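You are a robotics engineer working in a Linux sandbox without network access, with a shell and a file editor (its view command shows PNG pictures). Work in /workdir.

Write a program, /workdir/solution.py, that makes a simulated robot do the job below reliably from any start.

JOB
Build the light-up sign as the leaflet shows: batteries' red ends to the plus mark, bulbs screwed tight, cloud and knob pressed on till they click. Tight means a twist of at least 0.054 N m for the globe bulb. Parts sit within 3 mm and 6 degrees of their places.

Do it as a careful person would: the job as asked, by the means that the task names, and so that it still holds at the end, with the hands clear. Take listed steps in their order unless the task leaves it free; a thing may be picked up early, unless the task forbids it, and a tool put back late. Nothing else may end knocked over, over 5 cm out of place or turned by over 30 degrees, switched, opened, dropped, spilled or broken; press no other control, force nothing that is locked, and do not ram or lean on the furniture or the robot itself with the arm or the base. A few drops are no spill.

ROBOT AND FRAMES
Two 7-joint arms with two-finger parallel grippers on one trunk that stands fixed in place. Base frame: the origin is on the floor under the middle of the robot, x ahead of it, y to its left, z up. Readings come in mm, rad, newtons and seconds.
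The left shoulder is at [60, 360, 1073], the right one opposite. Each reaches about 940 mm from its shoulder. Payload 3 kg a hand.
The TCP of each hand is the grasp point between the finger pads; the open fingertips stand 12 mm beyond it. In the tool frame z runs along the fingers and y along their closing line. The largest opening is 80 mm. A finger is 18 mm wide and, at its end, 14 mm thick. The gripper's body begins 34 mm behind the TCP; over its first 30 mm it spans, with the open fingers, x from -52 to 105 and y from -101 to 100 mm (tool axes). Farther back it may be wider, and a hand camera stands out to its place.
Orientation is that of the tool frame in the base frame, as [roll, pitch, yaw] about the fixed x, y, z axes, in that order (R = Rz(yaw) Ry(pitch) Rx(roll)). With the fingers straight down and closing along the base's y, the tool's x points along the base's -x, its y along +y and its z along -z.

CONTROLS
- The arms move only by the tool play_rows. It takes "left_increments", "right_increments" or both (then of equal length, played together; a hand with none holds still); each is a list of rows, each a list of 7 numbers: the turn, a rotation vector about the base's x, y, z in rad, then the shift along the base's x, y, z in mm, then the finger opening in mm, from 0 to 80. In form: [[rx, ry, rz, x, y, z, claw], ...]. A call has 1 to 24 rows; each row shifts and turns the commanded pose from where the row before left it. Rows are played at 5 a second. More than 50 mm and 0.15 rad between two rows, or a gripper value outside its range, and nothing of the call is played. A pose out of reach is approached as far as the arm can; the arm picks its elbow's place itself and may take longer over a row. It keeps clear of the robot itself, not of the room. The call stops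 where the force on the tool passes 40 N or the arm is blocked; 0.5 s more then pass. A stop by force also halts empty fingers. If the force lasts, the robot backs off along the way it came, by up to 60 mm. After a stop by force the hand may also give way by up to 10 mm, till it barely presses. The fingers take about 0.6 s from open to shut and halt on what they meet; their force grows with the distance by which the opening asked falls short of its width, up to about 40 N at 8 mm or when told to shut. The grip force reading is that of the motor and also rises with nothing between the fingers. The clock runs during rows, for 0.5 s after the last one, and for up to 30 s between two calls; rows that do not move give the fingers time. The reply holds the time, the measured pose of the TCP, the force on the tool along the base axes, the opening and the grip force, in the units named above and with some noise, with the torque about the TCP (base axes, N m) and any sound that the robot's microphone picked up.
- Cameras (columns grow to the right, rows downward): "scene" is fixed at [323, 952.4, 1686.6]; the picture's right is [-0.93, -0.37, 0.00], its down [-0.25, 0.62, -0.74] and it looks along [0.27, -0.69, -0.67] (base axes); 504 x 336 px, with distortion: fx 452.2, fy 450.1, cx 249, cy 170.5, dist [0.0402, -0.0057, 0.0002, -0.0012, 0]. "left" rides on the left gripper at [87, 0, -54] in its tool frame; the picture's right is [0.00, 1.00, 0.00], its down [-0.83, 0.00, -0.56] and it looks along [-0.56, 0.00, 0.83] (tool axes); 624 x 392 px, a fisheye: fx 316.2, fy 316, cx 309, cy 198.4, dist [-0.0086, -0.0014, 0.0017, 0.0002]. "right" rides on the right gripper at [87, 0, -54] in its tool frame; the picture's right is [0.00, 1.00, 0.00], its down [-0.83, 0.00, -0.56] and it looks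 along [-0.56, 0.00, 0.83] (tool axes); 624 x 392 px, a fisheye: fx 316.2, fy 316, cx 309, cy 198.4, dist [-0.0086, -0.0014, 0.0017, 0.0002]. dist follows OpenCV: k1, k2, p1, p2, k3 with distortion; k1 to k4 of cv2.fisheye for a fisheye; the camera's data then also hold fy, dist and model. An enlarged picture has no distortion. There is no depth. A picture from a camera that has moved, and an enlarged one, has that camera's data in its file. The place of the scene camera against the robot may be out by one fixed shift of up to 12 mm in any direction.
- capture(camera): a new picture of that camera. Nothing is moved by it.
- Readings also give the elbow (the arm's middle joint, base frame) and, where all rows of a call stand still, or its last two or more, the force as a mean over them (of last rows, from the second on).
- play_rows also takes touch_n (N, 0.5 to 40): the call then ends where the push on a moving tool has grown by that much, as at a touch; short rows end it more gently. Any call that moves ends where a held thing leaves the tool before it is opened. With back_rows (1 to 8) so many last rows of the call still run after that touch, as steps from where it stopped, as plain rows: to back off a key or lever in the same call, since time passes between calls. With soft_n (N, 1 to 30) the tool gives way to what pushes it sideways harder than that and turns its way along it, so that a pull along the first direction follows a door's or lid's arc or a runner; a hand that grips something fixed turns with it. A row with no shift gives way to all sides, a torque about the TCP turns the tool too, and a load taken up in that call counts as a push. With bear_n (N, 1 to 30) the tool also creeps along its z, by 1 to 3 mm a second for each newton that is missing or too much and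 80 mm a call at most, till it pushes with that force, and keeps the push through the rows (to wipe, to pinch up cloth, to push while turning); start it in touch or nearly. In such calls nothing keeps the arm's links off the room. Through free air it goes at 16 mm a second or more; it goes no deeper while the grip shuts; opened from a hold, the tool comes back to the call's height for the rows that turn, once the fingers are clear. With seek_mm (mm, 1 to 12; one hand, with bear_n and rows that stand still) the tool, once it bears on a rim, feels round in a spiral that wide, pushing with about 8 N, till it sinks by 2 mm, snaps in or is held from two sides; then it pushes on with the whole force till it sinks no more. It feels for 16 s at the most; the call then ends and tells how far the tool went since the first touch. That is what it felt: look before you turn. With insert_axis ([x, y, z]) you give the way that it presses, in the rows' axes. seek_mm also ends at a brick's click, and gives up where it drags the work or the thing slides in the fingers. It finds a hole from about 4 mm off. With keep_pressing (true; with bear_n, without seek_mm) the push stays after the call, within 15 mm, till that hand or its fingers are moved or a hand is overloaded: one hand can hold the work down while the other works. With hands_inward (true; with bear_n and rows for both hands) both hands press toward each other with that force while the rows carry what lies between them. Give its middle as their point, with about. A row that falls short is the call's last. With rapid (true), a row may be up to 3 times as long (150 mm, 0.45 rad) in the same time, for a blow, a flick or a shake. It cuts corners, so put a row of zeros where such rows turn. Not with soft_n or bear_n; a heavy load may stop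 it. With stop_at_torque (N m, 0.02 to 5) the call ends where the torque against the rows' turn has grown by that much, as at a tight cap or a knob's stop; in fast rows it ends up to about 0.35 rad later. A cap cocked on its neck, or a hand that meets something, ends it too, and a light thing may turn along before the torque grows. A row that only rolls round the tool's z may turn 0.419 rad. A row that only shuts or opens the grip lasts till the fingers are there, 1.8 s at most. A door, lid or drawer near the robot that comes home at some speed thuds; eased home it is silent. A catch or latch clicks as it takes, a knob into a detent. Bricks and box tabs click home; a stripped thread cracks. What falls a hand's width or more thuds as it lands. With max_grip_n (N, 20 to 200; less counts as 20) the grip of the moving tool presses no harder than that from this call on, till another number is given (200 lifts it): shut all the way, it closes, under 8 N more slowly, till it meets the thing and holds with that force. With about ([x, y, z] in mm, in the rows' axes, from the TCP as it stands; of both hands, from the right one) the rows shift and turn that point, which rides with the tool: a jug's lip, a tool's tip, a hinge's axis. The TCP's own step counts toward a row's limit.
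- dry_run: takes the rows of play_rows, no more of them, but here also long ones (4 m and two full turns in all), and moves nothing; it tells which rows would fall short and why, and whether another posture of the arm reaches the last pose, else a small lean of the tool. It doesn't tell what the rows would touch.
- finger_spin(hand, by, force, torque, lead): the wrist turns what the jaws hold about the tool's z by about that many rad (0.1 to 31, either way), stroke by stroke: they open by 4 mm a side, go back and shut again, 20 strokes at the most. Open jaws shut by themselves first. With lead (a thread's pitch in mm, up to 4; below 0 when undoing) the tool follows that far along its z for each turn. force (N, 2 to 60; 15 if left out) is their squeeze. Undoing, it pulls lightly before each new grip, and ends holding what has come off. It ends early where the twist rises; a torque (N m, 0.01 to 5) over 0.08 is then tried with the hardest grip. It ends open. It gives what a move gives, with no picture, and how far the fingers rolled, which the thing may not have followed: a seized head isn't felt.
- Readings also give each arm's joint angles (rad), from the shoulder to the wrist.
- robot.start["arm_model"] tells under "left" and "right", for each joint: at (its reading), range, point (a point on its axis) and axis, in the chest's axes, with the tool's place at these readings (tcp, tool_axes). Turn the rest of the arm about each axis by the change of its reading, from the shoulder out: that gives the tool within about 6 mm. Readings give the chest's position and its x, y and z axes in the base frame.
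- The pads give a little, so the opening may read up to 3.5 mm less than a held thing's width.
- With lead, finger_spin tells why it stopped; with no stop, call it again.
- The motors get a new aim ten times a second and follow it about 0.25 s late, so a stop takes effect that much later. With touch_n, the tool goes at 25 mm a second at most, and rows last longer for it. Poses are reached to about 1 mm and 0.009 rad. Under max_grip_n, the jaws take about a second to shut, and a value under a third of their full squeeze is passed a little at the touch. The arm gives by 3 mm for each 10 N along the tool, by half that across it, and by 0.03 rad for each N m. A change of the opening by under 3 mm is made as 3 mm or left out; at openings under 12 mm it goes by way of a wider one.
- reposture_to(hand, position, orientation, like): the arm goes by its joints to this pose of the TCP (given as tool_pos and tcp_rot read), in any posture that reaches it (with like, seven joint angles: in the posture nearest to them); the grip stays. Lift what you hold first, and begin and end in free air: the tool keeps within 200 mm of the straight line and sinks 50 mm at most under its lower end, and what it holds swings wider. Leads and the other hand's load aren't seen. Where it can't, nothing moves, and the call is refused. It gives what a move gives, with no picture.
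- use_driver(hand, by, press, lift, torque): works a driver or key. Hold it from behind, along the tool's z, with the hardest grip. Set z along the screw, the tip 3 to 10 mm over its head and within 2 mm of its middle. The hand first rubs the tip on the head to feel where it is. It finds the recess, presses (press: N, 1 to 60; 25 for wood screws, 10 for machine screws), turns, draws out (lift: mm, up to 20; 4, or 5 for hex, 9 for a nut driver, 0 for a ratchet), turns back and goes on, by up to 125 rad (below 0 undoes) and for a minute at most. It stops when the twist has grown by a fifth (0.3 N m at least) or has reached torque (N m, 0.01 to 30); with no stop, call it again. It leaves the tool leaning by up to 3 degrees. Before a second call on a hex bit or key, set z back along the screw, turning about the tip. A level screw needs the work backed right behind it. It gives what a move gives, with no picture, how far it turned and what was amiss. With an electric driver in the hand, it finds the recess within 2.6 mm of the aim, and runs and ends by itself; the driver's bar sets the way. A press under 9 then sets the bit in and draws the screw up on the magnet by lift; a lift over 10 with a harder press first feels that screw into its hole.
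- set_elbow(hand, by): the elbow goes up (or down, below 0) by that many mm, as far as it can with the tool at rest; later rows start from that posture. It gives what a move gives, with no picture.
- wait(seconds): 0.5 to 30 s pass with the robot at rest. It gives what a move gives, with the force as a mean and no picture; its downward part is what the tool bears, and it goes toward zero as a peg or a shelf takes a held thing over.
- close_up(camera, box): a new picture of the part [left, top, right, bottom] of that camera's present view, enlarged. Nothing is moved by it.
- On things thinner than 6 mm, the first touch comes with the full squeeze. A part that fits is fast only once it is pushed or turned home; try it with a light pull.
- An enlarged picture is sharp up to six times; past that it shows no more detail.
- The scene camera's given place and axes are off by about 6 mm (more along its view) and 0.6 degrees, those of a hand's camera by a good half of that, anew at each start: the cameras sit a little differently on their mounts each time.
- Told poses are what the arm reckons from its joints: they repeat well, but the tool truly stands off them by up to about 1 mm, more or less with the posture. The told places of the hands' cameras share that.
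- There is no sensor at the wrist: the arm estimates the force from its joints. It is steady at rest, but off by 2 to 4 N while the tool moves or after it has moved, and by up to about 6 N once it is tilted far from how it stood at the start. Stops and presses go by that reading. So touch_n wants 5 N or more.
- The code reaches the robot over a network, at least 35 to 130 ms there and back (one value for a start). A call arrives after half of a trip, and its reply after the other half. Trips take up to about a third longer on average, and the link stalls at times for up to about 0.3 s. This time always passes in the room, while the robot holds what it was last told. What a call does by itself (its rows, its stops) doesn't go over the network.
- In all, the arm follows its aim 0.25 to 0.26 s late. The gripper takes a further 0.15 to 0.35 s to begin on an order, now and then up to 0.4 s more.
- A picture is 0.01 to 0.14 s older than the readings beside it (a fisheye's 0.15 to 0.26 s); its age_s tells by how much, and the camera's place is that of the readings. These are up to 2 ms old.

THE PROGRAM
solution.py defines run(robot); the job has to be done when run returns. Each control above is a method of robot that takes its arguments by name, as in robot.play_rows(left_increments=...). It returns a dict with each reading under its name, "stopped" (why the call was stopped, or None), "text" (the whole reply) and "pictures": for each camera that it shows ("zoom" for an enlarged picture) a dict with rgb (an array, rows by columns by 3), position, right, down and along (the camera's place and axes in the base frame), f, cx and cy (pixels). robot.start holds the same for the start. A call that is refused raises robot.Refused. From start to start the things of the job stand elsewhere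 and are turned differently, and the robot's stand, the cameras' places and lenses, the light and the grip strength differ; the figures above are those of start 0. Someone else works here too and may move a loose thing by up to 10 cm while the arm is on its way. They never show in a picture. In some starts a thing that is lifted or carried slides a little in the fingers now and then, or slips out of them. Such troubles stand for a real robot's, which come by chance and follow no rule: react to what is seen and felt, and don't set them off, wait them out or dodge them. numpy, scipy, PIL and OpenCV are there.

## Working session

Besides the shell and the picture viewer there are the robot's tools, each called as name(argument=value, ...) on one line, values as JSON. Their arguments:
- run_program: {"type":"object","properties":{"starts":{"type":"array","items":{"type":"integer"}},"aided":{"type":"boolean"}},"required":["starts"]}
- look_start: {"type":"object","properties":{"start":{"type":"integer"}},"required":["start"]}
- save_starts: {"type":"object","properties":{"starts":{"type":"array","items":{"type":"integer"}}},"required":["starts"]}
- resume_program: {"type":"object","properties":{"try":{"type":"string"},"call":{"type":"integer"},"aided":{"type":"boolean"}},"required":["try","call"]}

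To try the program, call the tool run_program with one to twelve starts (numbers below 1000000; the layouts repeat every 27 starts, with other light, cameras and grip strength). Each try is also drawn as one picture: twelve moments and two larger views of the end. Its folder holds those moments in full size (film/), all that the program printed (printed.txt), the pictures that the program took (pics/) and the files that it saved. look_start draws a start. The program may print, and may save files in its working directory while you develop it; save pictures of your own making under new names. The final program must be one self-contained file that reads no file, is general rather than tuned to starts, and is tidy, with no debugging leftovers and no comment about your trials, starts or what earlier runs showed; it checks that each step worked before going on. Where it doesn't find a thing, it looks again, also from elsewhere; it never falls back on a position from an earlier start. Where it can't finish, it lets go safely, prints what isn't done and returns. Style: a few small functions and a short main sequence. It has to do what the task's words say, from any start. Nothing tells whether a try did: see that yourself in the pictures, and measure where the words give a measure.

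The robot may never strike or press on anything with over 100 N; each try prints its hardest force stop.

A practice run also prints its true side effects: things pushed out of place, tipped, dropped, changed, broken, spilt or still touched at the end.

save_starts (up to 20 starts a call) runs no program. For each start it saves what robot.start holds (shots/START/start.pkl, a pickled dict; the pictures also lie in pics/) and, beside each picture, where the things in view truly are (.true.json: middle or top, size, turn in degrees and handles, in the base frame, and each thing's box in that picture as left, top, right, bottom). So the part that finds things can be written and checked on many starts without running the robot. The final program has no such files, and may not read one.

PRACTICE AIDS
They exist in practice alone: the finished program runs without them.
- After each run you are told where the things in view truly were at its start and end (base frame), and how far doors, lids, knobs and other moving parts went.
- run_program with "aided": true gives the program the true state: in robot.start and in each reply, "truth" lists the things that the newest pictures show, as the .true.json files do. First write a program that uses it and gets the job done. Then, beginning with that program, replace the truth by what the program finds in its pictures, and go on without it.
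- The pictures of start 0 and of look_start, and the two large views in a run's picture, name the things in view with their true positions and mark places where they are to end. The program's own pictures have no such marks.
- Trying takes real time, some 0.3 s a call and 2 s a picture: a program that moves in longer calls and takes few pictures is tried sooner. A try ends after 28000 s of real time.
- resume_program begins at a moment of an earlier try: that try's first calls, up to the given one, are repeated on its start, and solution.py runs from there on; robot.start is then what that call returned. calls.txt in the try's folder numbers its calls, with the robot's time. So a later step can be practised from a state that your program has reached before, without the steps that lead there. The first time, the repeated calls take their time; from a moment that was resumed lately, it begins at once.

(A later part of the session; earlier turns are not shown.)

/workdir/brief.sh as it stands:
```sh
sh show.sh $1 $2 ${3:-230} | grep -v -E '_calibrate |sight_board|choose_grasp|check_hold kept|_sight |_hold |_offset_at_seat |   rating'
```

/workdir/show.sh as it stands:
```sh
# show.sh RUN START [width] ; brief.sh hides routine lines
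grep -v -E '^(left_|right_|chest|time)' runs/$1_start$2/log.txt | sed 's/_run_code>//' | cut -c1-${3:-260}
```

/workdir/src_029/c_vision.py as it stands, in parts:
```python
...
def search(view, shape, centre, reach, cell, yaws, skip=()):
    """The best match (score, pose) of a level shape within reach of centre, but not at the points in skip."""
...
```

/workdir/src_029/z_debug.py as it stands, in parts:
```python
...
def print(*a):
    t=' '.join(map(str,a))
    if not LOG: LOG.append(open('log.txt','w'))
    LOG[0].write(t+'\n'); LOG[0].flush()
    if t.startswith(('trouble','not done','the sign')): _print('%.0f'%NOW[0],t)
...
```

run_program(starts=[23,50,46,171,15,43,48,162])

```text
start 23: the program ran to its end; ended at 802 s after 460 calls; force stops 0; side effects: none; picture: runs/032_start23/film.png
truly, at the start (base frame, mm): sign board middle [830.0, 60.0, 757.0], turned -91.0 degrees; large star middle [830.0, 383.0, 751.0], turned -78.0 degrees; crescent moon middle [651.0, 362.0, 745.0], turned -117.0 degrees; globe bulb middle [600.0, -161.0, 767.0], turned -85.0 degrees; globe bulb middle [655.0, -156.0, 767.0], turned -85.0 degrees; globe bulb middle [709.0, -152.0, 767.0], turned -85.0 degrees; globe bulb middle [764.0, -148.0, 767.0], turned -85.0 degrees; globe bulb middle [819.0, -143.0, 767.0], turned -85.0 degrees; small battery middle [633.0, 116.0, 751.0], turned -116.0 degrees; small battery middle [671.0, 97.0, 751.0], turned -116.0 degrees; cloud cover middle [676.0, 215.0, 747.0], turned -67.0 degrees; dimmer knob middle [634.0, -87.0, 748.0], turned -92.0 degrees; bulb holder middle [709.0, -152.0, 749.0], turned -85.0 degrees; battery rest middle [652.0, 107.0, 744.0], turned -116.0 degrees
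truly, at the end (base frame, mm): sign board middle [829.0, 61.0, 757.0], turned -90.0 degrees; large star middle [831.0, 121.0, 765.0], turned -90.0 degrees; crescent moon middle [881.0, 1.0, 759.0], turned -90.0 degrees; globe bulb middle [873.0, 121.0, 778.0], turned 153.0 degrees; globe bulb middle [655.0, -156.0, 767.0], turned -85.0 degrees; globe bulb middle [709.0, -152.0, 767.0], turned -85.0 degrees; globe bulb middle [764.0, -148.0, 767.0], turned -85.0 degrees; globe bulb middle [819.0, -143.0, 767.0], turned -85.0 degrees; cloud cover middle [780.0, -27.0, 777.0], turned -90.0 degrees; dimmer knob middle [881.0, -52.0, 766.0], turned -38.0 degrees
92 trouble: INJECTED drop of battery from 14
132 trouble: INJECTED drop of battery from 15
171 trouble: INJECTED drop of cloud from 16
174 trouble: INJECTED board move at cloud
276 trouble: INJECTED drop of moon from 12
279 trouble: the moon does not sit in its place
339 trouble: the moon lay askew
403 trouble: the part slipped out of the fingers
522 trouble: INJECTED drop of bulb from 8
618 trouble: the bulb is not tight
684 trouble: the part slipped out of the fingers
685 trouble: the knob does not sit in its place
719 trouble: INJECTED board move at knob
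802 the sign is built

start 50: the program ran to its end; ended at 824 s after 485 calls; force stops 0; side effects: none; picture: runs/032_start50/film.png
truly, at the start (base frame, mm): sign board middle [830.0, 60.0, 757.0], turned -91.0 degrees; large star middle [830.0, 383.0, 751.0], turned -78.0 degrees; crescent moon middle [651.0, 362.0, 745.0], turned -117.0 degrees; globe bulb middle [600.0, -161.0, 767.0], turned -85.0 degrees; globe bulb middle [655.0, -156.0, 767.0], turned -85.0 degrees; globe bulb middle [709.0, -152.0, 767.0], turned -85.0 degrees; globe bulb middle [764.0, -148.0, 767.0], turned -85.0 degrees; globe bulb middle [819.0, -143.0, 767.0], turned -85.0 degrees; small battery middle [633.0, 116.0, 751.0], turned -116.0 degrees; small battery middle [671.0, 97.0, 751.0], turned -116.0 degrees; cloud cover middle [676.0, 215.0, 747.0], turned -67.0 degrees; dimmer knob middle [634.0, -87.0, 748.0], turned -92.0 degrees; battery rest middle [652.0, 107.0, 744.0], turned -116.0 degrees; bulb holder middle [709.0, -152.0, 749.0], turned -85.0 degrees
truly, at the end (base frame, mm): sign board middle [826.0, 61.0, 757.0], turned -89.0 degrees; large star middle [826.0, 121.0, 765.0], turned -89.0 degrees; crescent moon middle [879.0, 2.0, 759.0], turned -89.0 degrees; globe bulb middle [879.0, 35.0, 767.0], turned -12.0 degrees; globe bulb middle [870.0, 121.0, 778.0], turned 172.0 degrees; globe bulb middle [709.0, -152.0, 767.0], turned -85.0 degrees; globe bulb middle [764.0, -148.0, 767.0], turned -85.0 degrees; globe bulb middle [819.0, -143.0, 767.0], turned -85.0 degrees; cloud cover middle [778.0, -28.0, 777.0], turned -89.0 degrees; dimmer knob middle [879.0, -52.0, 766.0], turned -46.0 degrees
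89 trouble: INJECTED drop of battery from 70
91 trouble: INJECTED board move at battery
139 trouble: INJECTED drop of battery from 21
142 trouble: INJECTED board move at battery
190 trouble: INJECTED drop of cloud from 4
193 trouble: the cloud does not sit in its place
224 trouble: the cloud lay askew
261 trouble: INJECTED board move at cloud
344 trouble: INJECTED drop of moon from 9
378 trouble: the board is not where it was
409 trouble: the board is not where it was
439 trouble: the board is not where it was
470 trouble: the board is not where it was
586 trouble: INJECTED drop of bulb from 10
589 trouble: the bulb does not sit in its place
631 trouble: INJECTED board move at bulb
765 trouble: INJECTED drop of knob from 12
824 the sign is built

start 46: the program ran to its end; ended at 612 s after 374 calls; force stops 0; side effects: none; picture: runs/032_start46/film.png
truly, at the start (base frame, mm): sign board middle [801.0, 80.0, 757.0], turned -88.0 degrees; large star middle [806.0, 370.0, 751.0], turned -97.0 degrees; crescent moon middle [632.0, 334.0, 745.0], turned -105.0 degrees; globe bulb middle [703.0, -119.0, 767.0], turned -98.0 degrees; globe bulb middle [757.0, -127.0, 767.0], turned -98.0 degrees; globe bulb middle [812.0, -134.0, 767.0], turned -98.0 degrees; globe bulb middle [866.0, -142.0, 767.0], turned -98.0 degrees; globe bulb middle [921.0, -150.0, 767.0], turned -98.0 degrees; small battery middle [604.0, 50.0, 751.0], turned -85.0 degrees; small battery middle [645.0, 53.0, 751.0], turned -85.0 degrees; cloud cover middle [603.0, 202.0, 747.0], turned -92.0 degrees; dimmer knob middle [672.0, -56.0, 748.0], turned -86.0 degrees; bulb holder middle [812.0, -134.0, 749.0], turned -98.0 degrees; battery rest middle [625.0, 51.0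, 744.0], turned -85.0 degrees
truly, at the end (base frame, mm): sign board middle [801.0, 83.0, 757.0], turned -87.0 degrees; large star middle [805.0, 367.0, 751.0], turned -102.0 degrees; crescent moon middle [856.0, 26.0, 759.0], turned -87.0 degrees; globe bulb middle [703.0, -119.0, 767.0], turned -98.0 degrees; globe bulb middle [757.0, -127.0, 767.0], turned -98.0 degrees; globe bulb middle [812.0, -134.0, 767.0], turned -98.0 degrees; globe bulb middle [866.0, -142.0, 767.0], turned -98.0 degrees; globe bulb middle [921.0, -150.0, 767.0], turned -98.0 degrees; cloud cover middle [756.0, -8.0, 777.0], turned -87.0 degrees; dimmer knob middle [672.0, -56.0, 748.0], turned -86.0 degrees
101 trouble: INJECTED drop of battery from 14
103 trouble: INJECTED board move at battery
156 trouble: INJECTED drop of battery from 15
158 trouble: INJECTED board move at battery
199 trouble: the cloud is not well in the fingers
232 trouble: INJECTED drop of cloud from 35
233 trouble: INJECTED board move at cloud
344 trouble: INJECTED drop of moon from 9
370 trouble: the part slipped out of the fingers
372 trouble: the star does not sit in its place
401 trouble: the star lay askew
432 trouble: the board is not where it was
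465 trouble: the board is not where it was
498 trouble: the board is not where it was
520 trouble: the part slipped out of the fingers
549 trouble: the board is not where it was
612 not done: star, bulb, knob

start 171: the program ran to its end; ended at 631 s after 357 calls; force stops 1, the hardest at 40 N; side effects: none; picture: runs/032_start171/film.png
truly, at the start (base frame, mm): sign board middle [772.0, 66.0, 757.0], turned -90.0 degrees; large star middle [813.0, 318.0, 751.0], turned -80.0 degrees; crescent moon middle [618.0, 271.0, 745.0], turned -122.0 degrees; globe bulb middle [586.0, -160.0, 767.0], turned -89.0 degrees; globe bulb middle [641.0, -159.0, 767.0], turned -89.0 degrees; globe bulb middle [696.0, -158.0, 767.0], turned -89.0 degrees; globe bulb middle [751.0, -157.0, 767.0], turned -89.0 degrees; globe bulb middle [806.0, -156.0, 767.0], turned -89.0 degrees; small battery middle [603.0, 83.0, 751.0], turned -74.0 degrees; small battery middle [644.0, 94.0, 751.0], turned -74.0 degrees; cloud cover middle [606.0, 181.0, 747.0], turned -91.0 degrees; dimmer knob middle [569.0, 22.0, 748.0], turned -89.0 degrees; battery rest middle [623.0, 89.0, 744.0], turned -74.0 degrees; bulb holder middle [696.0, -158.0, 749.0], turned -89.0 degrees
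truly, at the end (base frame, mm): sign board middle [771.0, 68.0, 757.0], turned -89.0 degrees; large star middle [770.0, 128.0, 765.0], turned -89.0 degrees; crescent moon middle [824.0, 10.0, 759.0], turned -89.0 degrees; globe bulb middle [813.0, 129.0, 778.0], turned 160.0 degrees; globe bulb middle [641.0, -159.0, 767.0], turned -89.0 degrees; globe bulb middle [696.0, -158.0, 767.0], turned -89.0 degrees; globe bulb middle [751.0, -157.0, 767.0], turned -89.0 degrees; globe bulb middle [806.0, -156.0, 767.0], turned -89.0 degrees; cloud cover middle [723.0, -21.0, 777.0], turned -89.0 degrees; dimmer knob middle [825.0, -44.0, 766.0], turned -73.0 degrees
66 trouble: INJECTED drop of battery from 68
107 trouble: INJECTED drop of battery from 23
110 trouble: INJECTED board move at battery
158 trouble: INJECTED drop of cloud from 8
231 trouble: INJECTED drop of moon from 22
234 trouble: the moon does not sit in its place
272 trouble: the moon lay askew
354 trouble: INJECTED drop of star from 25
415 trouble: INJECTED drop of bulb from 7
540 trouble: INJECTED drop of knob from 14
543 trouble: INJECTED board move at knob
631 the sign is built

start 15: the program ran to its end; ended at 555 s after 325 calls; force stops 1, the hardest at 40 N; side effects: none; picture: runs/032_start15/film.png
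truly, at the start (base frame, mm): sign board middle [814.0, 65.0, 757.0], turned -97.0 degrees; large star middle [786.0, 389.0, 751.0], turned -67.0 degrees; crescent moon middle [602.0, 354.0, 745.0], turned -120.0 degrees; globe bulb middle [609.0, -152.0, 767.0], turned -86.0 degrees; globe bulb middle [663.0, -149.0, 767.0], turned -86.0 degrees; globe bulb middle [718.0, -145.0, 767.0], turned -86.0 degrees; globe bulb middle [773.0, -141.0, 767.0], turned -86.0 degrees; globe bulb middle [828.0, -138.0, 767.0], turned -86.0 degrees; small battery middle [599.0, 68.0, 751.0], turned -72.0 degrees; small battery middle [639.0, 81.0, 751.0], turned -72.0 degrees; cloud cover middle [637.0, 169.0, 747.0], turned -81.0 degrees; dimmer knob middle [591.0, -57.0, 748.0], turned -101.0 degrees; bulb holder middle [718.0, -145.0, 749.0], turned -86.0 degrees; battery rest middle [619.0, 75.0, 744.0], turned -72.0 degrees
truly, at the end (base frame, mm): sign board middle [814.0, 66.0, 757.0], turned -97.0 degrees; large star middle [823.0, 126.0, 765.0], turned -97.0 degrees; crescent moon middle [858.0, 0.0, 759.0], turned -97.0 degrees; globe bulb middle [865.0, 120.0, 778.0], turned 156.0 degrees; globe bulb middle [663.0, -149.0, 767.0], turned -86.0 degrees; globe bulb middle [718.0, -145.0, 767.0], turned -86.0 degrees; globe bulb middle [773.0, -141.0, 767.0], turned -86.0 degrees; globe bulb middle [828.0, -138.0, 767.0], turned -86.0 degrees; cloud cover middle [754.0, -15.0, 777.0], turned -97.0 degrees; dimmer knob middle [851.0, -53.0, 766.0], turned -79.0 degrees
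88 trouble: INJECTED drop of battery from 46
126 trouble: INJECTED drop of battery from 46
165 trouble: INJECTED drop of cloud from 37
255 trouble: INJECTED drop of moon from 61
286 trouble: INJECTED drop of star from 42
339 trouble: INJECTED drop of bulb from 7
342 trouble: INJECTED board move at bulb
465 trouble: the knob is not well in the fingers
496 trouble: INJECTED drop of knob from 16
499 trouble: INJECTED board move at knob
555 the sign is built

start 43: the program ran to its end; ended at 540 s after 357 calls; force stops 0; side effects: none; picture: runs/032_start43/film.png
truly, at the start (base frame, mm): sign board middle [796.0, 56.0, 757.0], turned -92.0 degrees; large star middle [763.0, 353.0, 751.0], turned -99.0 degrees; crescent moon middle [614.0, 373.0, 745.0], turned -81.0 degrees; globe bulb middle [637.0, -162.0, 767.0], turned -84.0 degrees; globe bulb middle [691.0, -157.0, 767.0], turned -84.0 degrees; globe bulb middle [746.0, -151.0, 767.0], turned -84.0 degrees; globe bulb middle [801.0, -145.0, 767.0], turned -84.0 degrees; globe bulb middle [855.0, -139.0, 767.0], turned -84.0 degrees; small battery middle [599.0, 50.0, 751.0], turned -61.0 degrees; small battery middle [635.0, 70.0, 751.0], turned -61.0 degrees; cloud cover middle [635.0, 187.0, 747.0], turned -108.0 degrees; dimmer knob middle [580.0, -19.0, 748.0], turned -115.0 degrees; bulb holder middle [746.0, -151.0, 749.0], turned -84.0 degrees; battery rest middle [617.0, 60.0, 744.0], turned -61.0 degrees
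truly, at the end (base frame, mm): sign board middle [796.0, 58.0, 757.0], turned -92.0 degrees; large star middle [765.0, 355.0, 751.0], turned -101.0 degrees; crescent moon middle [846.0, -3.0, 759.0], turned -91.0 degrees; globe bulb middle [637.0, -162.0, 767.0], turned -84.0 degrees; globe bulb middle [691.0, -157.0, 767.0], turned -84.0 degrees; globe bulb middle [746.0, -151.0, 767.0], turned -84.0 degrees; globe bulb middle [801.0, -145.0, 767.0], turned -84.0 degrees; globe bulb middle [855.0, -139.0, 767.0], turned -84.0 degrees; cloud cover middle [744.0, -28.0, 777.0], turned -92.0 degrees; dimmer knob middle [580.0, -19.0, 748.0], turned -115.0 degrees
94 trouble: INJECTED drop of battery from 50
96 trouble: INJECTED board move at battery
144 trouble: INJECTED drop of battery from 12
147 trouble: INJECTED board move at battery
196 trouble: INJECTED drop of cloud from 6
198 trouble: INJECTED board move at cloud
299 trouble: INJECTED drop of moon from 26
332 trouble: the board is not where it was
360 trouble: the board is not where it was
390 trouble: the board is not where it was
419 trouble: the board is not where it was
448 trouble: the board is not where it was
477 trouble: the board is not where it was
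506 trouble: the board is not where it was
540 not done: star, bulb, knob

start 48: the program ran to its end; ended at 532 s after 300 calls; force stops 0; side effects: none; picture: runs/032_start48/film.png
truly, at the start (base frame, mm): sign board middle [795.0, 84.0, 757.0], turned -91.0 degrees; large star middle [845.0, 375.0, 751.0], turned -75.0 degrees; crescent moon middle [593.0, 365.0, 745.0], turned -131.0 degrees; globe bulb middle [675.0, -123.0, 767.0], turned -96.0 degrees; globe bulb middle [729.0, -129.0, 767.0], turned -96.0 degrees; globe bulb middle [784.0, -134.0, 767.0], turned -96.0 degrees; globe bulb middle [839.0, -140.0, 767.0], turned -96.0 degrees; globe bulb middle [894.0, -145.0, 767.0], turned -96.0 degrees; small battery middle [572.0, 56.0, 751.0], turned -66.0 degrees; small battery middle [610.0, 73.0, 751.0], turned -66.0 degrees; cloud cover middle [636.0, 233.0, 747.0], turned -103.0 degrees; dimmer knob middle [622.0, -45.0, 748.0], turned -78.0 degrees; battery rest middle [591.0, 65.0, 744.0], turned -66.0 degrees; bulb holder middle [784.0, -134.0, 749.0], turned -96.0 degrees
truly, at the end (base frame, mm): sign board middle [793.0, 89.0, 757.0], turned -90.0 degrees; large star middle [794.0, 150.0, 765.0], turned -90.0 degrees; crescent moon middle [845.0, 29.0, 759.0], turned -90.0 degrees; globe bulb middle [837.0, 149.0, 778.0], turned 122.0 degrees; globe bulb middle [729.0, -129.0, 767.0], turned -96.0 degrees; globe bulb middle [784.0, -134.0, 767.0], turned -96.0 degrees; globe bulb middle [839.0, -140.0, 767.0], turned -96.0 degrees; globe bulb middle [894.0, -145.0, 767.0], turned -96.0 degrees; cloud cover middle [743.0, 1.0, 777.0], turned -90.0 degrees; dimmer knob middle [845.0, -24.0, 766.0],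 turned -76.0 degrees
66 trouble: INJECTED drop of battery from 20
68 trouble: INJECTED board move at battery
114 trouble: INJECTED drop of battery from 28
116 trouble: INJECTED board move at battery
161 trouble: INJECTED drop of cloud from 62
227 trouble: INJECTED drop of moon from 52
255 trouble: INJECTED drop of star from 62
305 trouble: INJECTED drop of bulb from 7
308 trouble: INJECTED board move at bulb
408 trouble: the bulb is not tight
485 trouble: INJECTED drop of knob from 14
532 the sign is built

start 162: the program ran to its end; ended at 569 s after 330 calls; force stops 1, the hardest at 40 N; side effects: none; picture: runs/032_start162/film.png
truly, at the start (base frame, mm): sign board middle [825.0, 69.0, 757.0], turned -84.0 degrees; large star middle [755.0, 353.0, 751.0], turned -87.0 degrees; crescent moon middle [603.0, 304.0, 745.0], turned -107.0 degrees; globe bulb middle [608.0, -132.0, 767.0], turned -96.0 degrees; globe bulb middle [663.0, -138.0, 767.0], turned -96.0 degrees; globe bulb middle [717.0, -143.0, 767.0], turned -96.0 degrees; globe bulb middle [772.0, -149.0, 767.0], turned -96.0 degrees; globe bulb middle [827.0, -154.0, 767.0], turned -96.0 degrees; small battery middle [601.0, 42.0, 751.0], turned -69.0 degrees; small battery middle [640.0, 57.0, 751.0], turned -69.0 degrees; cloud cover middle [616.0, 159.0, 747.0], turned -61.0 degrees; dimmer knob middle [630.0, -33.0, 748.0], turned -99.0 degrees; bulb holder middle [717.0, -143.0, 749.0], turned -96.0 degrees; battery rest middle [621.0, 49.0, 744.0], turned -69.0 degrees
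truly, at the end (base frame, mm): sign board middle [824.0, 72.0, 757.0], turned -83.0 degrees; large star middle [819.0, 132.0, 765.0], turned -83.0 degrees; crescent moon middle [882.0, 19.0, 759.0], turned -83.0 degrees; globe bulb middle [861.0, 137.0, 778.0], turned 127.0 degrees; globe bulb middle [663.0, -138.0, 767.0], turned -96.0 degrees; globe bulb middle [717.0, -143.0, 767.0], turned -96.0 degrees; globe bulb middle [772.0, -149.0, 767.0], turned -96.0 degrees; globe bulb middle [827.0, -154.0, 767.0], turned -96.0 degrees; small battery middle [772.0, -23.0, 763.0], turned -84.0 degrees; cloud cover middle [785.0, -21.0, 777.0], turned -83.0 degrees; dimmer knob middle [889.0, -34.0, 766.0], turned -89.0 degrees
86 trouble: INJECTED drop of battery from 28
124 trouble: INJECTED drop of battery from 43
162 trouble: INJECTED drop of cloud from 50
258 trouble: INJECTED drop of moon from 58
290 trouble: the board is not where it was
381 trouble: INJECTED drop of bulb from 8
384 trouble: INJECTED board move at bulb
517 trouble: INJECTED drop of knob from 12
569 the sign is built
```

```bash
cd /workdir; sh show.sh 032 43 220 | sed -n '/^29[0-9]/,/^36[0-9]/p' | head -50; echo ....; sh show.sh 032 23 240 | sed -n '/INJECTED drop of bulb/,$p' | grep -v ratings | head -70
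```

```text
290.1 check_hold kept (0.0 -0.5 -0.3 | 0.4 -0.1 -2.2) [0.1s]
   042_insert place>insert>sight_board 1.00 (753.8 119.6 740.1 | 0.0 0.0 -89.3) d (0.2 0.2 0.0 | 0.0 0.0 0.0)
trouble: INJECTED drop of moon from 26
   043_offset_at_seat place>offset_at_seat>sight_board 0.96 (753.8 119.3 740.1 | 0.0 0.0 -89.2) d (1.4 0.1 0.0 | 0.0 0.0 0.5)
   043_offset_at_seat fit_part>place>offset_at_seat 0.95 (806.6 53.9 754.1 | 0.0 0.0 -89.3) d (0.1 -0.0 0.0 | 0.0 0.0 -0.0)
302.1 offset_at_seat 0.09 [0.2s]
308.6 survey board(752 118 -89) holder(745 -151 95) rest(616 60 119) star(756 354 45) knob(580 -20 0) [0.7s]
   ratings board 0.88 holder 0.56 rest 0.60 star 0.70 knob 0.80
308.6 choose_grasp star room 54 (755.8 353.8 762.6 | 0.0 0.0 -45.1) roll 0 short 0 seat (745.7 178.4 776.6 | 0.0 0.0 -35.3) short 0 [0.0s]
   rating star 0.82
312.7 sight star (755.7 353.6 740.1 | 0.0 0.0 44.9) [0.2s]
318.4 shut_on True 24.3 of 26.0 at (754.9 353.2 762.1 | -0.1 -0.0 -45.2) [0.0s]
   046_hold fit_part>place>take 0.71 (755.4 352.9 740.1 | 0.0 0.0 44.8) d (0.3 -0.7 0.0 | 0.0 0.0 -0.1)
318.4 take star hold (0.6 0.2 -22.0 | 0.0 -0.1 90.0) op 24.3 [0.1s]
   047_hold place>insert>check_hold 0.73 (744.8 178.0 842.8 | 0.2 0.2 54.3) d (-0.6 -0.5 0.1 | -0.2 0.0 -0.2)
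322.9 check_hold kept (0.0 -0.5 -0.4 | -0.2 0.0 -0.2) [0.1s]
   048_insert place>insert>sight_board 0.30 (753.6 119.6 740.1 | 0.0 0.0 -89.3) d (-2.0 -0.1 0.0 | 0.0 0.0 -0.4)
   048_insert place>insert>sight_board 0.30 (753.6 119.6 740.1 | 0.0 0.0 -89.3) d (-1.7 1.9 0.0 | 0.0 0.0 -0.0)
trouble: the board is not where it was
337.3 survey board(752 118 -89) holder(745 -151 95) rest(616 60 119) star(755 353 44) knob(579 -20 0) [0.6s]
   ratings board 0.87 holder 0.57 rest 0.60 star 0.68 knob 0.81
337.3 choose_grasp star room 54 (755.2 353.3 762.6 | 0.0 0.0 -45.8) roll -0 short 0 seat (745.5 178.1 776.6 | 0.0 0.0 -35.3) short 0 [0.0s]
   rating star 0.80
341.3 sight star (755.4 353.7 740.1 | 0.0 0.0 44.4) [0.1s]
346.8 shut_on True 24.3 of 26.0 at (755.8 353.2 761.5 | 0.0 0.2 -45.5) [0.0s]
   051_hold fit_part>place>take 0.73 (755.5 353.3 740.1 | 0.0 0.0 44.3) d (0.3 -0.3 0.0 | 0.0 0.0 -0.1)
346.8 take star hold (-0.2 -0.2 -21.4 | -0.2 0.0 89.8) op 24.3 [0.1s]
   052_hold insert>insert>check_hold 0.72 (746.0 177.9 843.7 | -0.2 -0.0 54.7) d (-0.5 -0.2 -0.4 | -0.1 -0.1 -0.1)
351.2 check_hold kept (0.0 -0.2 -0.9 | -0.1 -0.1 -0.1) [0.1s]
   053_insert insert>insert>sight_board 0.29 (753.7 119.4 740.1 | 0.0 0.0 -89.3) d (-2.0 0.1 0.0 | 0.0 0.0 -0.4)
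   053_insert insert>insert>sight_board 0.29 (753.7 119.4 740.1 | 0.0 0.0 -89.3) d (-0.8 1.0 0.0 | 0.0 0.0 -0.1)
trouble: the board is not where it was
365.6 survey board(752 118 -89) holder(745 -151 95) rest(616 60 119) star(756 354 44) knob(580 -20 0) [0.6s]
....
trouble: INJECTED drop of bulb from 8
   068_offset_at_seat place>offset_at_seat>sight_board 1.00 (779.5 338.7 741.4 | 0.0 0.0 -86.6) d (0.3 0.1 0.0 | 0.0 0.0 -0.2)
   068_offset_at_seat fit_part>place>offset_at_seat 0.82 (819.8 401.2 790.9 | 0.0 0.0 -86.6) d (-0.0 -0.1 0.0 | 0.0 0.0 0.0)
524.3 offset_at_seat 0.09 [0.2s]
   602.3 fit_part>screw>screw (819.2 400.2 789.1 | -0.3 0.3 -86.8) F[-1.6  1.6 -0.4] op 37.4: fingers rolled: 15.394 / strokes: 7 / stopped: the twist at the wrist rose to the torque asked for
   615.4 fit_part>screw>screw (819.3 399.2 789.0 | -0.2 0.3 -100.7) F[-2.   4.4  0.5] op 36.3: fingers rolled: 0.035 / strokes: 2 / stopped: the twist at the wrist rose to the torque asked for
   069_offset_at_seat screw>offset_at_seat>sight_board 0.63 (779.2 339.8 741.4 | 0.0 0.0 -86.5) d (0.5 -0.3 0.0 | 0.0 0.0 0.6)
   069_offset_at_seat screw>screw>offset_at_seat 0.79 (819.7 401.1 786.6 | 0.0 0.0 -86.5) d (1.2 0.5 0.0 | 0.0 0.0 -0.0)
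618.4 offset_at_seat 1.31 [0.2s]
trouble: the bulb is not tight
622.6 survey board(779 337 -87) holder(709 -152 94) rest(652 106 63) knob(633 -88 -0) [0.6s]
   071_return_to fit_part>return_to>sight_board 0.81 (779.3 339.7 741.4 | 0.0 0.0 -86.6) d (-0.1 0.7 0.0 | 0.0 0.0 -0.2)
626.8 return_to (779.3 339.7 741.4 | 0.0 0.0 -86.6) [0.7s]
   646.9 fit_part>screw>screw (819.7 401.6 794.2 | 0.2 0.3 22.3) F[-2.9  2.8  2.3] op 36.1: fingers rolled: 0.017 / strokes: 2 / stopped: the twist at the wrist rose to the torque asked for
   659.9 fit_part>screw>screw (820.1 401.7 794.3 | -0.0 0.2 12.8) F[-1.6  2.2  0.9] op 36.5: fingers rolled: 0.035 / strokes: 2 / stopped: the twist at the wrist rose to the torque asked for
   072_offset_at_seat screw>offset_at_seat>sight_board 1.00 (778.9 339.5 741.4 | 0.0 0.0 -86.4) d (-0.4 -0.1 0.0 | 0.0 0.0 0.0)
   072_offset_at_seat screw>screw>offset_at_seat 0.78 (818.8 401.8 786.6 | 0.0 0.0 -86.4) d (-0.4 -0.3 0.0 | 0.0 0.0 -0.0)
662.8 offset_at_seat 0.46 [0.2s]
666.5 survey board(778 338 -86) holder(709 -152 94) rest(652 106 63) knob(633 -86 0) [0.6s]
666.5 choose_grasp knob room 42 (632.6 -85.6 759.4 | 0.0 0.0 -89.9) roll -7 short 0 seat (837.4 228.0 776.7 | 0.0 0.0 -56.4) short 0 [0.0s]
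   rating knob 0.81
671.0 sight knob (634.5 -86.3 741.4 | 0.0 0.0 -0.2) [0.1s]
676.7 shut_on True 22.7 of 24.0 at (634.3 -87.3 759.9 | 0.1 -0.0 -90.1) [0.0s]
   075_hold fit_part>place>take 0.87 (634.2 -86.1 741.4 | 0.0 0.0 -0.2) d (-0.2 -0.3 0.0 | 0.0 0.0 0.0)
676.7 take knob hold (-1.2 -0.1 -18.5 | -0.0 0.1 89.9) op 22.7 [0.1s]
   681.1 insert>travel>move (824.6 204.8 865.7 | 0.1 -0.2 -58.7) F[-3.7  4.   1.1] op 0.0: heard: thud / stopped in row 10 (left hand): the held thing left the tool; the commanded pose is now the measured one
trouble: the part slipped out of the fingers
   076_offset_at_seat place>offset_at_seat>sight_board 1.00 (779.7 338.9 741.4 | 0.0 0.0 -86.5) d (0.5 -2.3 0.0 | 0.0 0.0 0.4)
   076_offset_at_seat fit_part>place>offset_at_seat 0.00 (838.5 229.3 759.9 | 0.0 0.0 -86.5) d (-0.0 -0.0 0.0 | 0.0 0.0 0.0)
685.0 offset_at_seat inf [0.2s]
trouble: the knob does not sit in its place
688.4 survey board(778 338 -86) holder(709 -152 94) rest(652 106 63) knob(794 168 34) [1.0s]
688.4 choose_grasp knob room 10 (793.7 168.5 759.4 | 0.0 0.0 -85.9) roll -26 short 0 seat (837.2 228.1 776.7 | 0.0 0.0 -56.4) short 0 [0.0s]
   rating knob 0.81
693.0 sight knob (796.5 169.0 741.4 | 0.0 0.0 33.9) [0.1s]
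698.8 shut_on True 23.1 of 24.0 at (795.8 169.2 760.0 | 0.0 -0.1 -86.5) [0.0s]
   079_hold fit_part>place>take 0.52 (796.0 168.8 741.4 | 0.0 0.0 33.9) d (0.2 -0.5 0.0 | 0.0 0.0 -0.0)
698.8 take knob hold (0.4 0.2 -18.6 | 0.1 -0.0 120.4) op 23.1 [0.1s]
   080_hold insert>insert>check_hold 0.87 (838.0 228.1 847.5 | 0.3 -0.4 63.4) d (0.7 0.0 -0.4 | 0.0 0.6 0.0)
702.9 check_hold kept (0.0 0.0 0.2 | 0.0 0.6 0.0) [0.1s]
   081_insert insert>insert>sight_board 1.00 (779.5 338.9 741.4 | 0.0 0.0 -86.4) d (0.0 -0.2 0.0 | 0.0 0.0 -0.2)
   711.9 insert>feel>move (837.9 230.2 786.8 | 0.1 -0.5 -56.5) F[-1.2  1.3  1.8] op 23.1: stopped in row 9 (left hand): TOUCH
715.6 insert knob at (0.4 -0.1 1.7 | -0.8 0.4 -0.3) [0.3s]
   082_offset_at_seat place>offset_at_seat>sight_board 1.00 (779.6 339.1 741.4 | 0.0 0.0 -86.5) d (-0.9 -1.1 0.0 | 0.0 0.0 0.4)
   082_offset_at_seat fit_part>place>offset_at_seat 0.99 (838.5 229.8 759.9 | 0.0 0.0 -86.5) d (-0.3 0.3 0.0 | 0.0 0.0 -0.0)
718.8 offset_at_seat 0.37 [0.2s]
trouble: INJECTED board move at knob
722.3 survey board(778 337 -86) holder(709 -152 94) rest(652 106 63) [0.5s]
   084_return_to fit_part>return_to>sight_board 1.00 (779.5 338.7 741.4 | 0.0 0.0 -86.4) d (-1.3 -0.1 0.0 | 0.0 0.0 -0.4)
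726.7 return_to (779.5 338.7 741.4 | 0.0 0.0 -86.4) [0.7s]
   736.2 fit_part>press>press (838.4 229.4 786.8 | 0.7 -0.0 -86.6) F[-1.3  0.3 16.3] op 0.0: heard: snap
736.2 press z 11.1 F [-1.3, 0.3, 16.3] [0.0s]
741.1 survey board(779 337 -86) holder(709 -152 94) rest(652 106 63) [0.5s]
741.1 best_stand board (778.5 337.2 741.4 | 0.0 0.0 -86.4) -> (828.4 58.1 741.4 | 0.0 0.0 -90.5) cost 0.0 [0.0s]
   086_slide slide_back>slide>sight_board 0.78 (779.1 339.6 741.4 | 0.0 0.0 -86.4) d (-2.5 -0.8 0.0 | 0.0 0.0 0.1)
776.8 survey board(827 77 -91) holder(709 -152 94) rest(652 105 63) [0.5s]
776.8 best_stand board (827.0 76.9 741.4 | 0.0 0.0 -91.0) -> (828.4 58.1 741.4 | 0.0 0.0 -90.5) cost 0.0 [0.1s]
   088_slide slide_back>slide>sight_board 0.78 (828.4 78.7 741.4 | 0.0 0.0 -91.1) d (-1.8 -0.1 0.0 | 0.0 0.0 -0.1)
798.2 survey board(828 60 -90) holder(709 -152 94) rest(652 106 63) [0.5s]
the sign is built
```

```bash
cd /workdir; for s in 171 15 162; do grep -i 'force\b.*pass\|40 N\|overload\|blocked' runs/032_start$s/log.txt | cut -c1-300; done; echo; sh show.sh 032 48 240 | sed -n '/INJECTED drop of bulb/,$p' | grep -v ratings | head -30; echo;  sh brief.sh 032 46 240 | sed -n '/INJECTED drop of moon/,$p' | head -40; ls runs/032_start43 | grep insert | tail
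```

```text
   258.3 retrieve>shut_on>grip (808.5 22.7 781.1 | 0.0 12.2 176.4) F[-0.2  2.7  0.8] op 20.1: stopped in row 1 (left hand): the force on the tool passed its limit at 40 N (the readings are from after the stop); the commanded pose is now the measured one
   531.5 slide>feel>move (683.0 199.9 766.1 | 0.2 -0.0 -94.0) F[-1.  -1.9  0.9] op 7.8: stopped in row 6 (left hand): the force on the tool passed its limit at 40 N (the readings are from after the stop); the commanded pose is now the measured one
   553.8 slide>feel>move (720.1 77.8 765.9 | 0.2 0.1 -84.4) F[-2.4  0.6  0.5] op 7.7: stopped in row 24 (left hand): the force on the tool passed its limit at 40 N (the readings are from after the stop); the commanded pose is now the measured one

trouble: INJECTED drop of bulb from 7
   051_offset_at_seat place>offset_at_seat>sight_board 0.97 (736.3 158.7 740.1 | 0.0 0.0 -94.0) d (-0.1 -0.2 0.0 | 0.0 0.0 -0.2)
   051_offset_at_seat fit_part>place>offset_at_seat 0.82 (784.2 215.6 789.6 | 0.0 0.0 -94.0) d (-0.1 -0.1 0.0 | 0.0 0.0 0.0)
307.8 offset_at_seat 0.13 [0.1s]
trouble: INJECTED board move at bulb
311.0 survey board(736 156 -94) holder(782 -138 84) rest(591 64 113) knob(622 -48 -1) [0.5s]
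   053_return_to fit_part>return_to>sight_board 0.82 (736.4 159.7 740.1 | 0.0 0.0 -94.0) d (-0.8 0.3 0.0 | 0.0 0.0 -0.3)
315.4 return_to (736.4 159.7 740.1 | 0.0 0.0 -94.0) [0.7s]
   392.1 fit_part>screw>screw (783.9 216.5 789.3 | -0.7 0.3 -98.5) F[ 1.3  0.7 -0.9] op 37.1: fingers rolled: 14.87 / strokes: 7 / stopped: the twist at the wrist rose to the torque asked for
   404.5 fit_part>screw>screw (783.8 216.4 789.8 | -0.3 0.3 -112.1) F[-0.1 -0.3  1.3] op 36.5: fingers rolled: 0.209 / strokes: 2 / stopped: the twist at the wrist rose to the torque asked for
   054_offset_at_seat screw>offset_at_seat>sight_board 0.52 (736.7 169.5 740.1 | 0.0 0.0 -93.7) d (-5.9 -3.7 0.0 | 0.0 0.0 -0.1)
   054_offset_at_seat screw>screw>offset_at_seat 0.38 (782.7 225.8 785.3 | 0.0 0.0 -93.7) d (1.3 -1.4 -0.0 | 0.0 0.0 -0.0)
407.5 offset_at_seat inf [0.2s]
trouble: the bulb is not tight
412.1 survey board(736 156 -94) holder(782 -138 84) rest(591 63 113) knob(621 -48 -1) [0.6s]
   056_return_to fit_part>return_to>sight_board 0.82 (736.4 159.6 740.1 | 0.0 0.0 -93.9) d (-0.5 0.4 0.0 | 0.0 0.0 -0.2)
416.6 return_to (736.4 159.6 740.1 | 0.0 0.0 -93.9) [0.8s]
   439.9 fit_part>screw>screw (785.0 216.6 793.0 | -0.1 -0.2 7.2) F[1.  0.7 0.8] op 36.5: fingers rolled: 0.017 / strokes: 2 / stopped: the twist at the wrist rose to the torque asked for
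   452.3 fit_part>screw>screw (785.2 216.5 793.1 | 0.0 -0.3 -3.0) F[1.8 0.9 0.7] op 36.6: fingers rolled: 0.035 / strokes: 2 / stopped: the twist at the wrist rose to the torque asked for
   057_offset_at_seat screw>offset_at_seat>sight_board 1.00 (736.5 159.4 740.1 | 0.0 0.0 -93.7) d (0.0 -0.3 0.0 | 0.0 0.0 -0.2)
   057_offset_at_seat screw>screw>offset_at_seat 0.80 (783.9 216.5 785.3 | 0.0 0.0 -93.7) d (-0.3 0.1 -0.0 | 0.0 0.0 -0.0)
455.3 offset_at_seat 0.34 [0.2s]
459.3 survey board(736 156 -94) holder(782 -138 84) rest(591 64 113) knob(622 -48 -1) [0.6s]
459.3 choose_grasp knob room 42 (621.5 -47.9 758.1 | 0.0 0.0 -76.4) roll 5 short 0 seat (780.6 40.2 775.4 | 0.0 0.0 -78.7) short 0 [0.0s]
   rating knob 0.80
464.1 sight knob (622.4 -45.5 740.1 | 0.0 0.0 -1.5) [0.1s]
469.8 shut_on True 22.6 of 24.0 at (623.5 -45.9 758.1 | -0.0 -0.2 -76.7) [0.0s]
   060_hold fit_part>place>take 0.89 (623.5 -45.1 740.1 | 0.0 0.0 -1.5) d (-0.1 1.1 0.0 | 0.0 0.0 0.0)
469.8 take knob hold (-0.8 0.1 -18.0 | 0.2 0.0 75.2) op 22.6 [0.1s]
   061_hold place>insert>check_hold 0.87 (780.5 38.7 847.3 | 0.4 1.1 -3.5) d (0.1 0.3 -0.4 | -1.1 0.6 -0.0)

trouble: INJECTED drop of moon from 9
346.2 offset_at_seat 1.12 [0.2s]
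352.4 survey board(758 131 -88) rest(625 50 95) star(799 369 47) knob(673 -59 1) holder(812 -138 82) [2.8s]
358.6 sight star (799.0 369.7 740.0 | 0.0 0.0 47.0) [0.1s]
364.1 shut_on True 24.4 of 26.0 at (799.1 370.5 762.0 | 0.0 -0.0 -42.8) [0.0s]
364.1 take star hold (0.3 0.3 -22.0 | -0.0 0.0 89.8) op 24.4 [0.1s]
   368.0 insert>travel>move (750.2 191.5 865.5 | 0.1 0.2 -34.0) F[-1.3  1.1 -0.4] op 0.0: stopped in row 5 (left hand): the held thing left the tool; the commanded pose is now the measured one
trouble: the part slipped out of the fingers
371.9 offset_at_seat inf [0.2s]
trouble: the star does not sit in its place
375.0 survey board(758 132 -88) rest(625 50 95) star(778 245 54) knob(672 -60 1) holder(811 -138 81) [2.8s]
381.1 sight star (764.6 241.7 770.9 | -0.1 0.3 53.3) [1.9s]
389.1 shut_on True 24.1 of 26.0 at (764.9 241.1 794.3 | 0.2 0.4 -73.0) [0.0s]
   397.9 put_back>feel>move (799.5 370.1 764.3 | 0.1 -0.2 -78.9) F[0.9 1.7 0.9] op 24.1: stopped in row 17 (left hand): TOUCH
401.0 retrieve (798.2 369.3 762.7 | -0.2 0.2 -79.1) [0.0s]
trouble: the star lay askew
406.1 survey board(759 131 -88) rest(625 50 95) star(799 369 47) knob(671 -56 1) holder(812 -138 81) [2.9s]
412.8 sight star (798.7 369.7 740.0 | 0.0 0.0 47.2) [0.1s]
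418.2 shut_on True 24.1 of 26.0 at (799.3 370.5 763.3 | 0.2 -0.2 -42.8) [0.0s]
418.2 take star hold (0.4 0.3 -23.3 | 0.2 0.2 90.1) op 24.1 [0.1s]
trouble: the board is not where it was
438.0 survey board(758 131 -88) rest(625 50 95) star(799 369 47) knob(669 -57 1) holder(812 -138 81) [2.3s]
445.3 sight star (798.8 369.7 740.0 | 0.0 0.0 46.9) [0.1s]
451.6 shut_on True 24.4 of 26.0 at (799.1 369.8 761.5 | -0.1 -0.0 -43.1) [0.0s]
451.6 take star hold (0.0 0.2 -21.5 | 0.0 -0.1 90.0) op 24.4 [0.1s]
trouble: the board is not where it was
470.1 survey board(758 131 -88) rest(625 50 95) star(799 369 46) knob(671 -56 1) holder(812 -138 81) [3.0s]
476.6 sight star (799.1 369.7 740.0 | 0.0 0.0 46.6) [0.1s]
482.3 shut_on True 24.4 of 26.0 at (798.9 369.7 761.6 | -0.2 0.1 -43.5) [0.0s]
482.3 take star hold (0.2 0.2 -21.6 | -0.1 -0.2 89.9) op 24.4 [0.1s]
trouble: the board is not where it was
503.4 survey board(759 131 -88) rest(625 50 95) star(799 368 42) knob(674 -59 1) holder(812 -138 81) [3.1s]
509.9 sight star (798.9 368.4 740.0 | 0.0 0.0 42.0) [0.2s]
515.3 shut_on True 24.4 of 26.0 at (799.6 367.8 762.1 | 0.1 -0.3 -48.1) [0.0s]
515.3 take star hold (-1.2 -0.1 -22.1 | 0.3 0.1 90.1) op 24.4 [0.1s]
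   517.3 insert>travel>move (799.7 367.7 843.5 | 0.1 -0.2 -48.1) F[-1.6  3.2 -1. ] op 0.0: stopped in row 6 (left hand): the held thing left the tool; the commanded pose is now the measured one
trouble: the part slipped out of the fingers
523.2 survey board(759 131 -88) rest(625 50 95) star(798 367 42) knob(672 -60 1) holder(812 -138 82) [2.8s]
529.5 sight star (798.1 367.3 740.0 | 0.0 0.0 42.2) [0.1s]
535.1 shut_on True 24.4 of 26.0 at (799.3 367.2 761.7 | -0.2 -0.1 -47.8) [0.0s]
058_insert.jpg
058_insert.pkl
063_insert.jpg
063_insert.pkl
068_insert.jpg
068_insert.pkl
073_insert.jpg
073_insert.pkl
078_insert.jpg
078_insert.pkl
```

```bash
cd /workdir; python - <<'EOF'
import glob,re,collections
d=collections.defaultdict(list)
for f in sorted(glob.glob('runs/02[58]_*/log.txt')+glob.glob('runs/031_*/log.txt')):
    part=None;nb=0
    for l in open(f):
        m=re.search(r' take (\w+)',l)
        if m:
            part=m.group(1)
            if part=='bulb': nb+=1; part+=str(min(nb,5))
        m=re.search(r'(\w+>\w+)>sight_board (\d\.\d\d)',l)
        if m: d[(part if 'slide' not in m.group(1) else '-',m.group(1))].append(float(m.group(2)))
for k,v in d.items(): print(k,len(v),sorted(v)[:5])
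EOF
for s in 15 162; do sh show.sh 032 $s 250 | grep -v ratings | tail -16; echo; done
```

```text
('-', 'bring_seats>slide') 79 [0.84, 0.85, 0.85, 0.85, 0.86]
('battery', 'place>insert') 52 [0.88, 0.88, 0.88, 0.88, 0.88]
('battery', 'place>offset_at_seat') 52 [0.84, 0.85, 0.85, 0.85, 0.85]
('cloud', 'place>insert') 26 [0.63, 0.66, 0.69, 0.7, 0.72]
('cloud', 'place>offset_at_seat') 25 [0.73, 0.75, 0.77, 0.77, 0.77]
('moon', 'place>insert') 25 [0.97, 0.97, 0.97, 0.97, 0.97]
('moon', 'place>offset_at_seat') 25 [0.91, 0.91, 0.92, 0.92, 0.92]
('star', 'place>insert') 25 [0.42, 0.42, 0.42, 0.43, 0.43]
('star', 'place>offset_at_seat') 25 [0.89, 0.89, 0.89, 0.9, 0.9]
('bulb1', 'place>insert') 25 [0.79, 0.79, 0.81, 0.82, 0.82]
('bulb1', 'place>offset_at_seat') 25 [0.73, 0.73, 0.73, 0.74, 0.74]
('bulb1', 'screw>offset_at_seat') 24 [0.68, 0.7, 0.72, 0.72, 0.72]
('bulb2', 'place>insert') 24 [0.84, 0.84, 0.85, 0.86, 0.87]
('bulb2', 'place>offset_at_seat') 24 [0.81, 0.86, 0.87, 0.87, 0.88]
('bulb2', 'screw>offset_at_seat') 24 [0.8, 0.88, 0.88, 0.9, 0.9]
('bulb3', 'place>insert') 24 [0.65, 0.69, 0.73, 0.75, 0.75]
('bulb3', 'place>offset_at_seat') 24 [0.62, 0.63, 0.64, 0.66, 0.67]
('bulb3', 'screw>offset_at_seat') 24 [0.66, 0.67, 0.68, 0.7, 0.73]
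('bulb4', 'place>insert') 24 [0.69, 0.7, 0.71, 0.72, 0.74]
('bulb4', 'place>offset_at_seat') 24 [0.73, 0.77, 0.77, 0.83, 0.83]
('bulb4', 'screw>offset_at_seat') 24 [0.78, 0.86, 0.89, 0.98, 0.98]
('bulb5', 'place>insert') 24 [0.69, 0.7, 0.7, 0.7, 0.71]
('bulb5', 'place>offset_at_seat') 24 [0.64, 0.66, 0.71, 0.73, 0.76]
('bulb5', 'screw>offset_at_seat') 24 [0.71, 0.75, 0.75, 0.76, 0.77]
('knob', 'place>insert') 24 [0.96, 0.96, 0.96, 0.99, 0.99]
('knob', 'place>offset_at_seat') 24 [1.0, 1.0, 1.0, 1.0, 1.0]
('-', 'slide_back>slide') 31 [0.85, 0.85, 0.85, 0.85, 0.86]
trouble: INJECTED drop of knob from 16
   063_offset_at_seat place>offset_at_seat>sight_board 1.00 (766.3 232.2 740.1 | 0.0 0.0 -94.0) d (0.1 -0.1 0.0 | 0.0 0.0 0.1)
   063_offset_at_seat fit_part>place>offset_at_seat 0.99 (810.0 116.1 758.6 | 0.0 0.0 -94.0) d (-0.4 -0.1 0.0 | 0.0 0.0 0.0)
498.6 offset_at_seat 0.38 [0.2s]
trouble: INJECTED board move at knob
502.2 survey board(765 231 -94) holder(717 -146 93) rest(618 74 107) [0.5s]
   065_return_to fit_part>return_to>sight_board 1.00 (766.3 231.8 740.1 | 0.0 0.0 -94.0) d (0.2 -0.1 0.0 | 0.0 0.0 -0.2)
506.8 return_to (766.3 231.8 740.1 | 0.0 0.0 -94.0) [0.7s]
   514.1 fit_part>press>press (810.3 115.0 786.3 | 0.0 -0.1 -94.1) F[-2.5  0.9 12.2] op 0.0: heard: snap
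514.1 press z 11.9 F [-2.5, 0.9, 12.2] [0.0s]
519.4 survey board(765 231 -94) holder(717 -145 93) rest(618 75 107) [0.5s]
519.4 best_stand board (764.7 230.7 740.1 | 0.0 0.0 -93.9) -> (811.9 63.3 740.1 | 0.0 0.0 -97.3) cost 0.0 [0.0s]
   067_slide slide_back>slide>sight_board 0.79 (765.5 232.4 740.1 | 0.0 0.0 -94.0) d (-1.6 -0.8 0.0 | 0.0 0.0 0.1)
   531.5 slide>feel>move (683.0 199.9 766.1 | 0.2 -0.0 -94.0) F[-1.  -1.9  0.9] op 7.8: stopped in row 6 (left hand): the force on the tool passed its limit at 40 N (the readings are from after the stop); the commanded pose is now the measured one
550.7 survey board(812 65 -98) holder(717 -146 93) rest(618 75 107) [0.5s]
the sign is built

502.9 take knob hold (0.6 -0.1 -18.5 | 0.1 0.2 74.9) op 23.1 [0.1s]
   063_hold place>insert>check_hold 0.92 (802.4 92.9 846.0 | 0.7 0.4 2.3) d (-0.0 -0.1 -0.1 | -0.2 0.5 0.0)
507.9 check_hold kept (0.0 -0.1 -0.1 | -0.2 0.5 -0.0) [0.1s]
   064_insert place>insert>sight_board 1.00 (747.9 203.3 739.4 | 0.0 0.0 -87.8) d (0.1 0.1 0.0 | 0.0 0.0 -0.2)
trouble: INJECTED drop of knob from 12
   065_offset_at_seat place>offset_at_seat>sight_board 1.00 (747.8 203.4 739.4 | 0.0 0.0 -87.8) d (-0.7 -1.5 0.0 | 0.0 0.0 0.5)
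   065_offset_at_seat fit_part>place>offset_at_seat 0.99 (803.9 92.4 757.9 | 0.0 0.0 -87.8) d (0.0 -0.1 0.0 | 0.0 0.0 -0.0)
520.2 offset_at_seat 0.09 [0.2s]
   531.9 fit_part>press>press (805.5 91.6 785.9 | 0.4 -0.0 -87.9) F[-3.1  0.7 23.7] op 0.0: heard: snap
531.9 press z 12.2 F [-3.1, 0.7, 23.7] [0.0s]
537.3 survey board(747 203 -88) holder(717 -144 84) rest(620 48 112) [0.6s]
537.3 best_stand board (746.5 203.2 739.4 | 0.0 0.0 -87.8) -> (822.7 67.7 739.4 | 0.0 0.0 -84.0) cost 0.0 [0.0s]
   067_slide slide_back>slide>sight_board 0.79 (747.8 204.1 739.4 | 0.0 0.0 -87.8) d (-2.4 -0.1 0.0 | 0.0 0.0 -0.2)
   553.8 slide>feel>move (720.1 77.8 765.9 | 0.2 0.1 -84.4) F[-2.4  0.6  0.5] op 7.7: stopped in row 24 (left hand): the force on the tool passed its limit at 40 N (the readings are from after the stop); the commanded pose is now the measured one
564.8 survey board(822 71 -83) holder(717 -144 84) rest(620 49 112) [0.5s]
the sign is built
```

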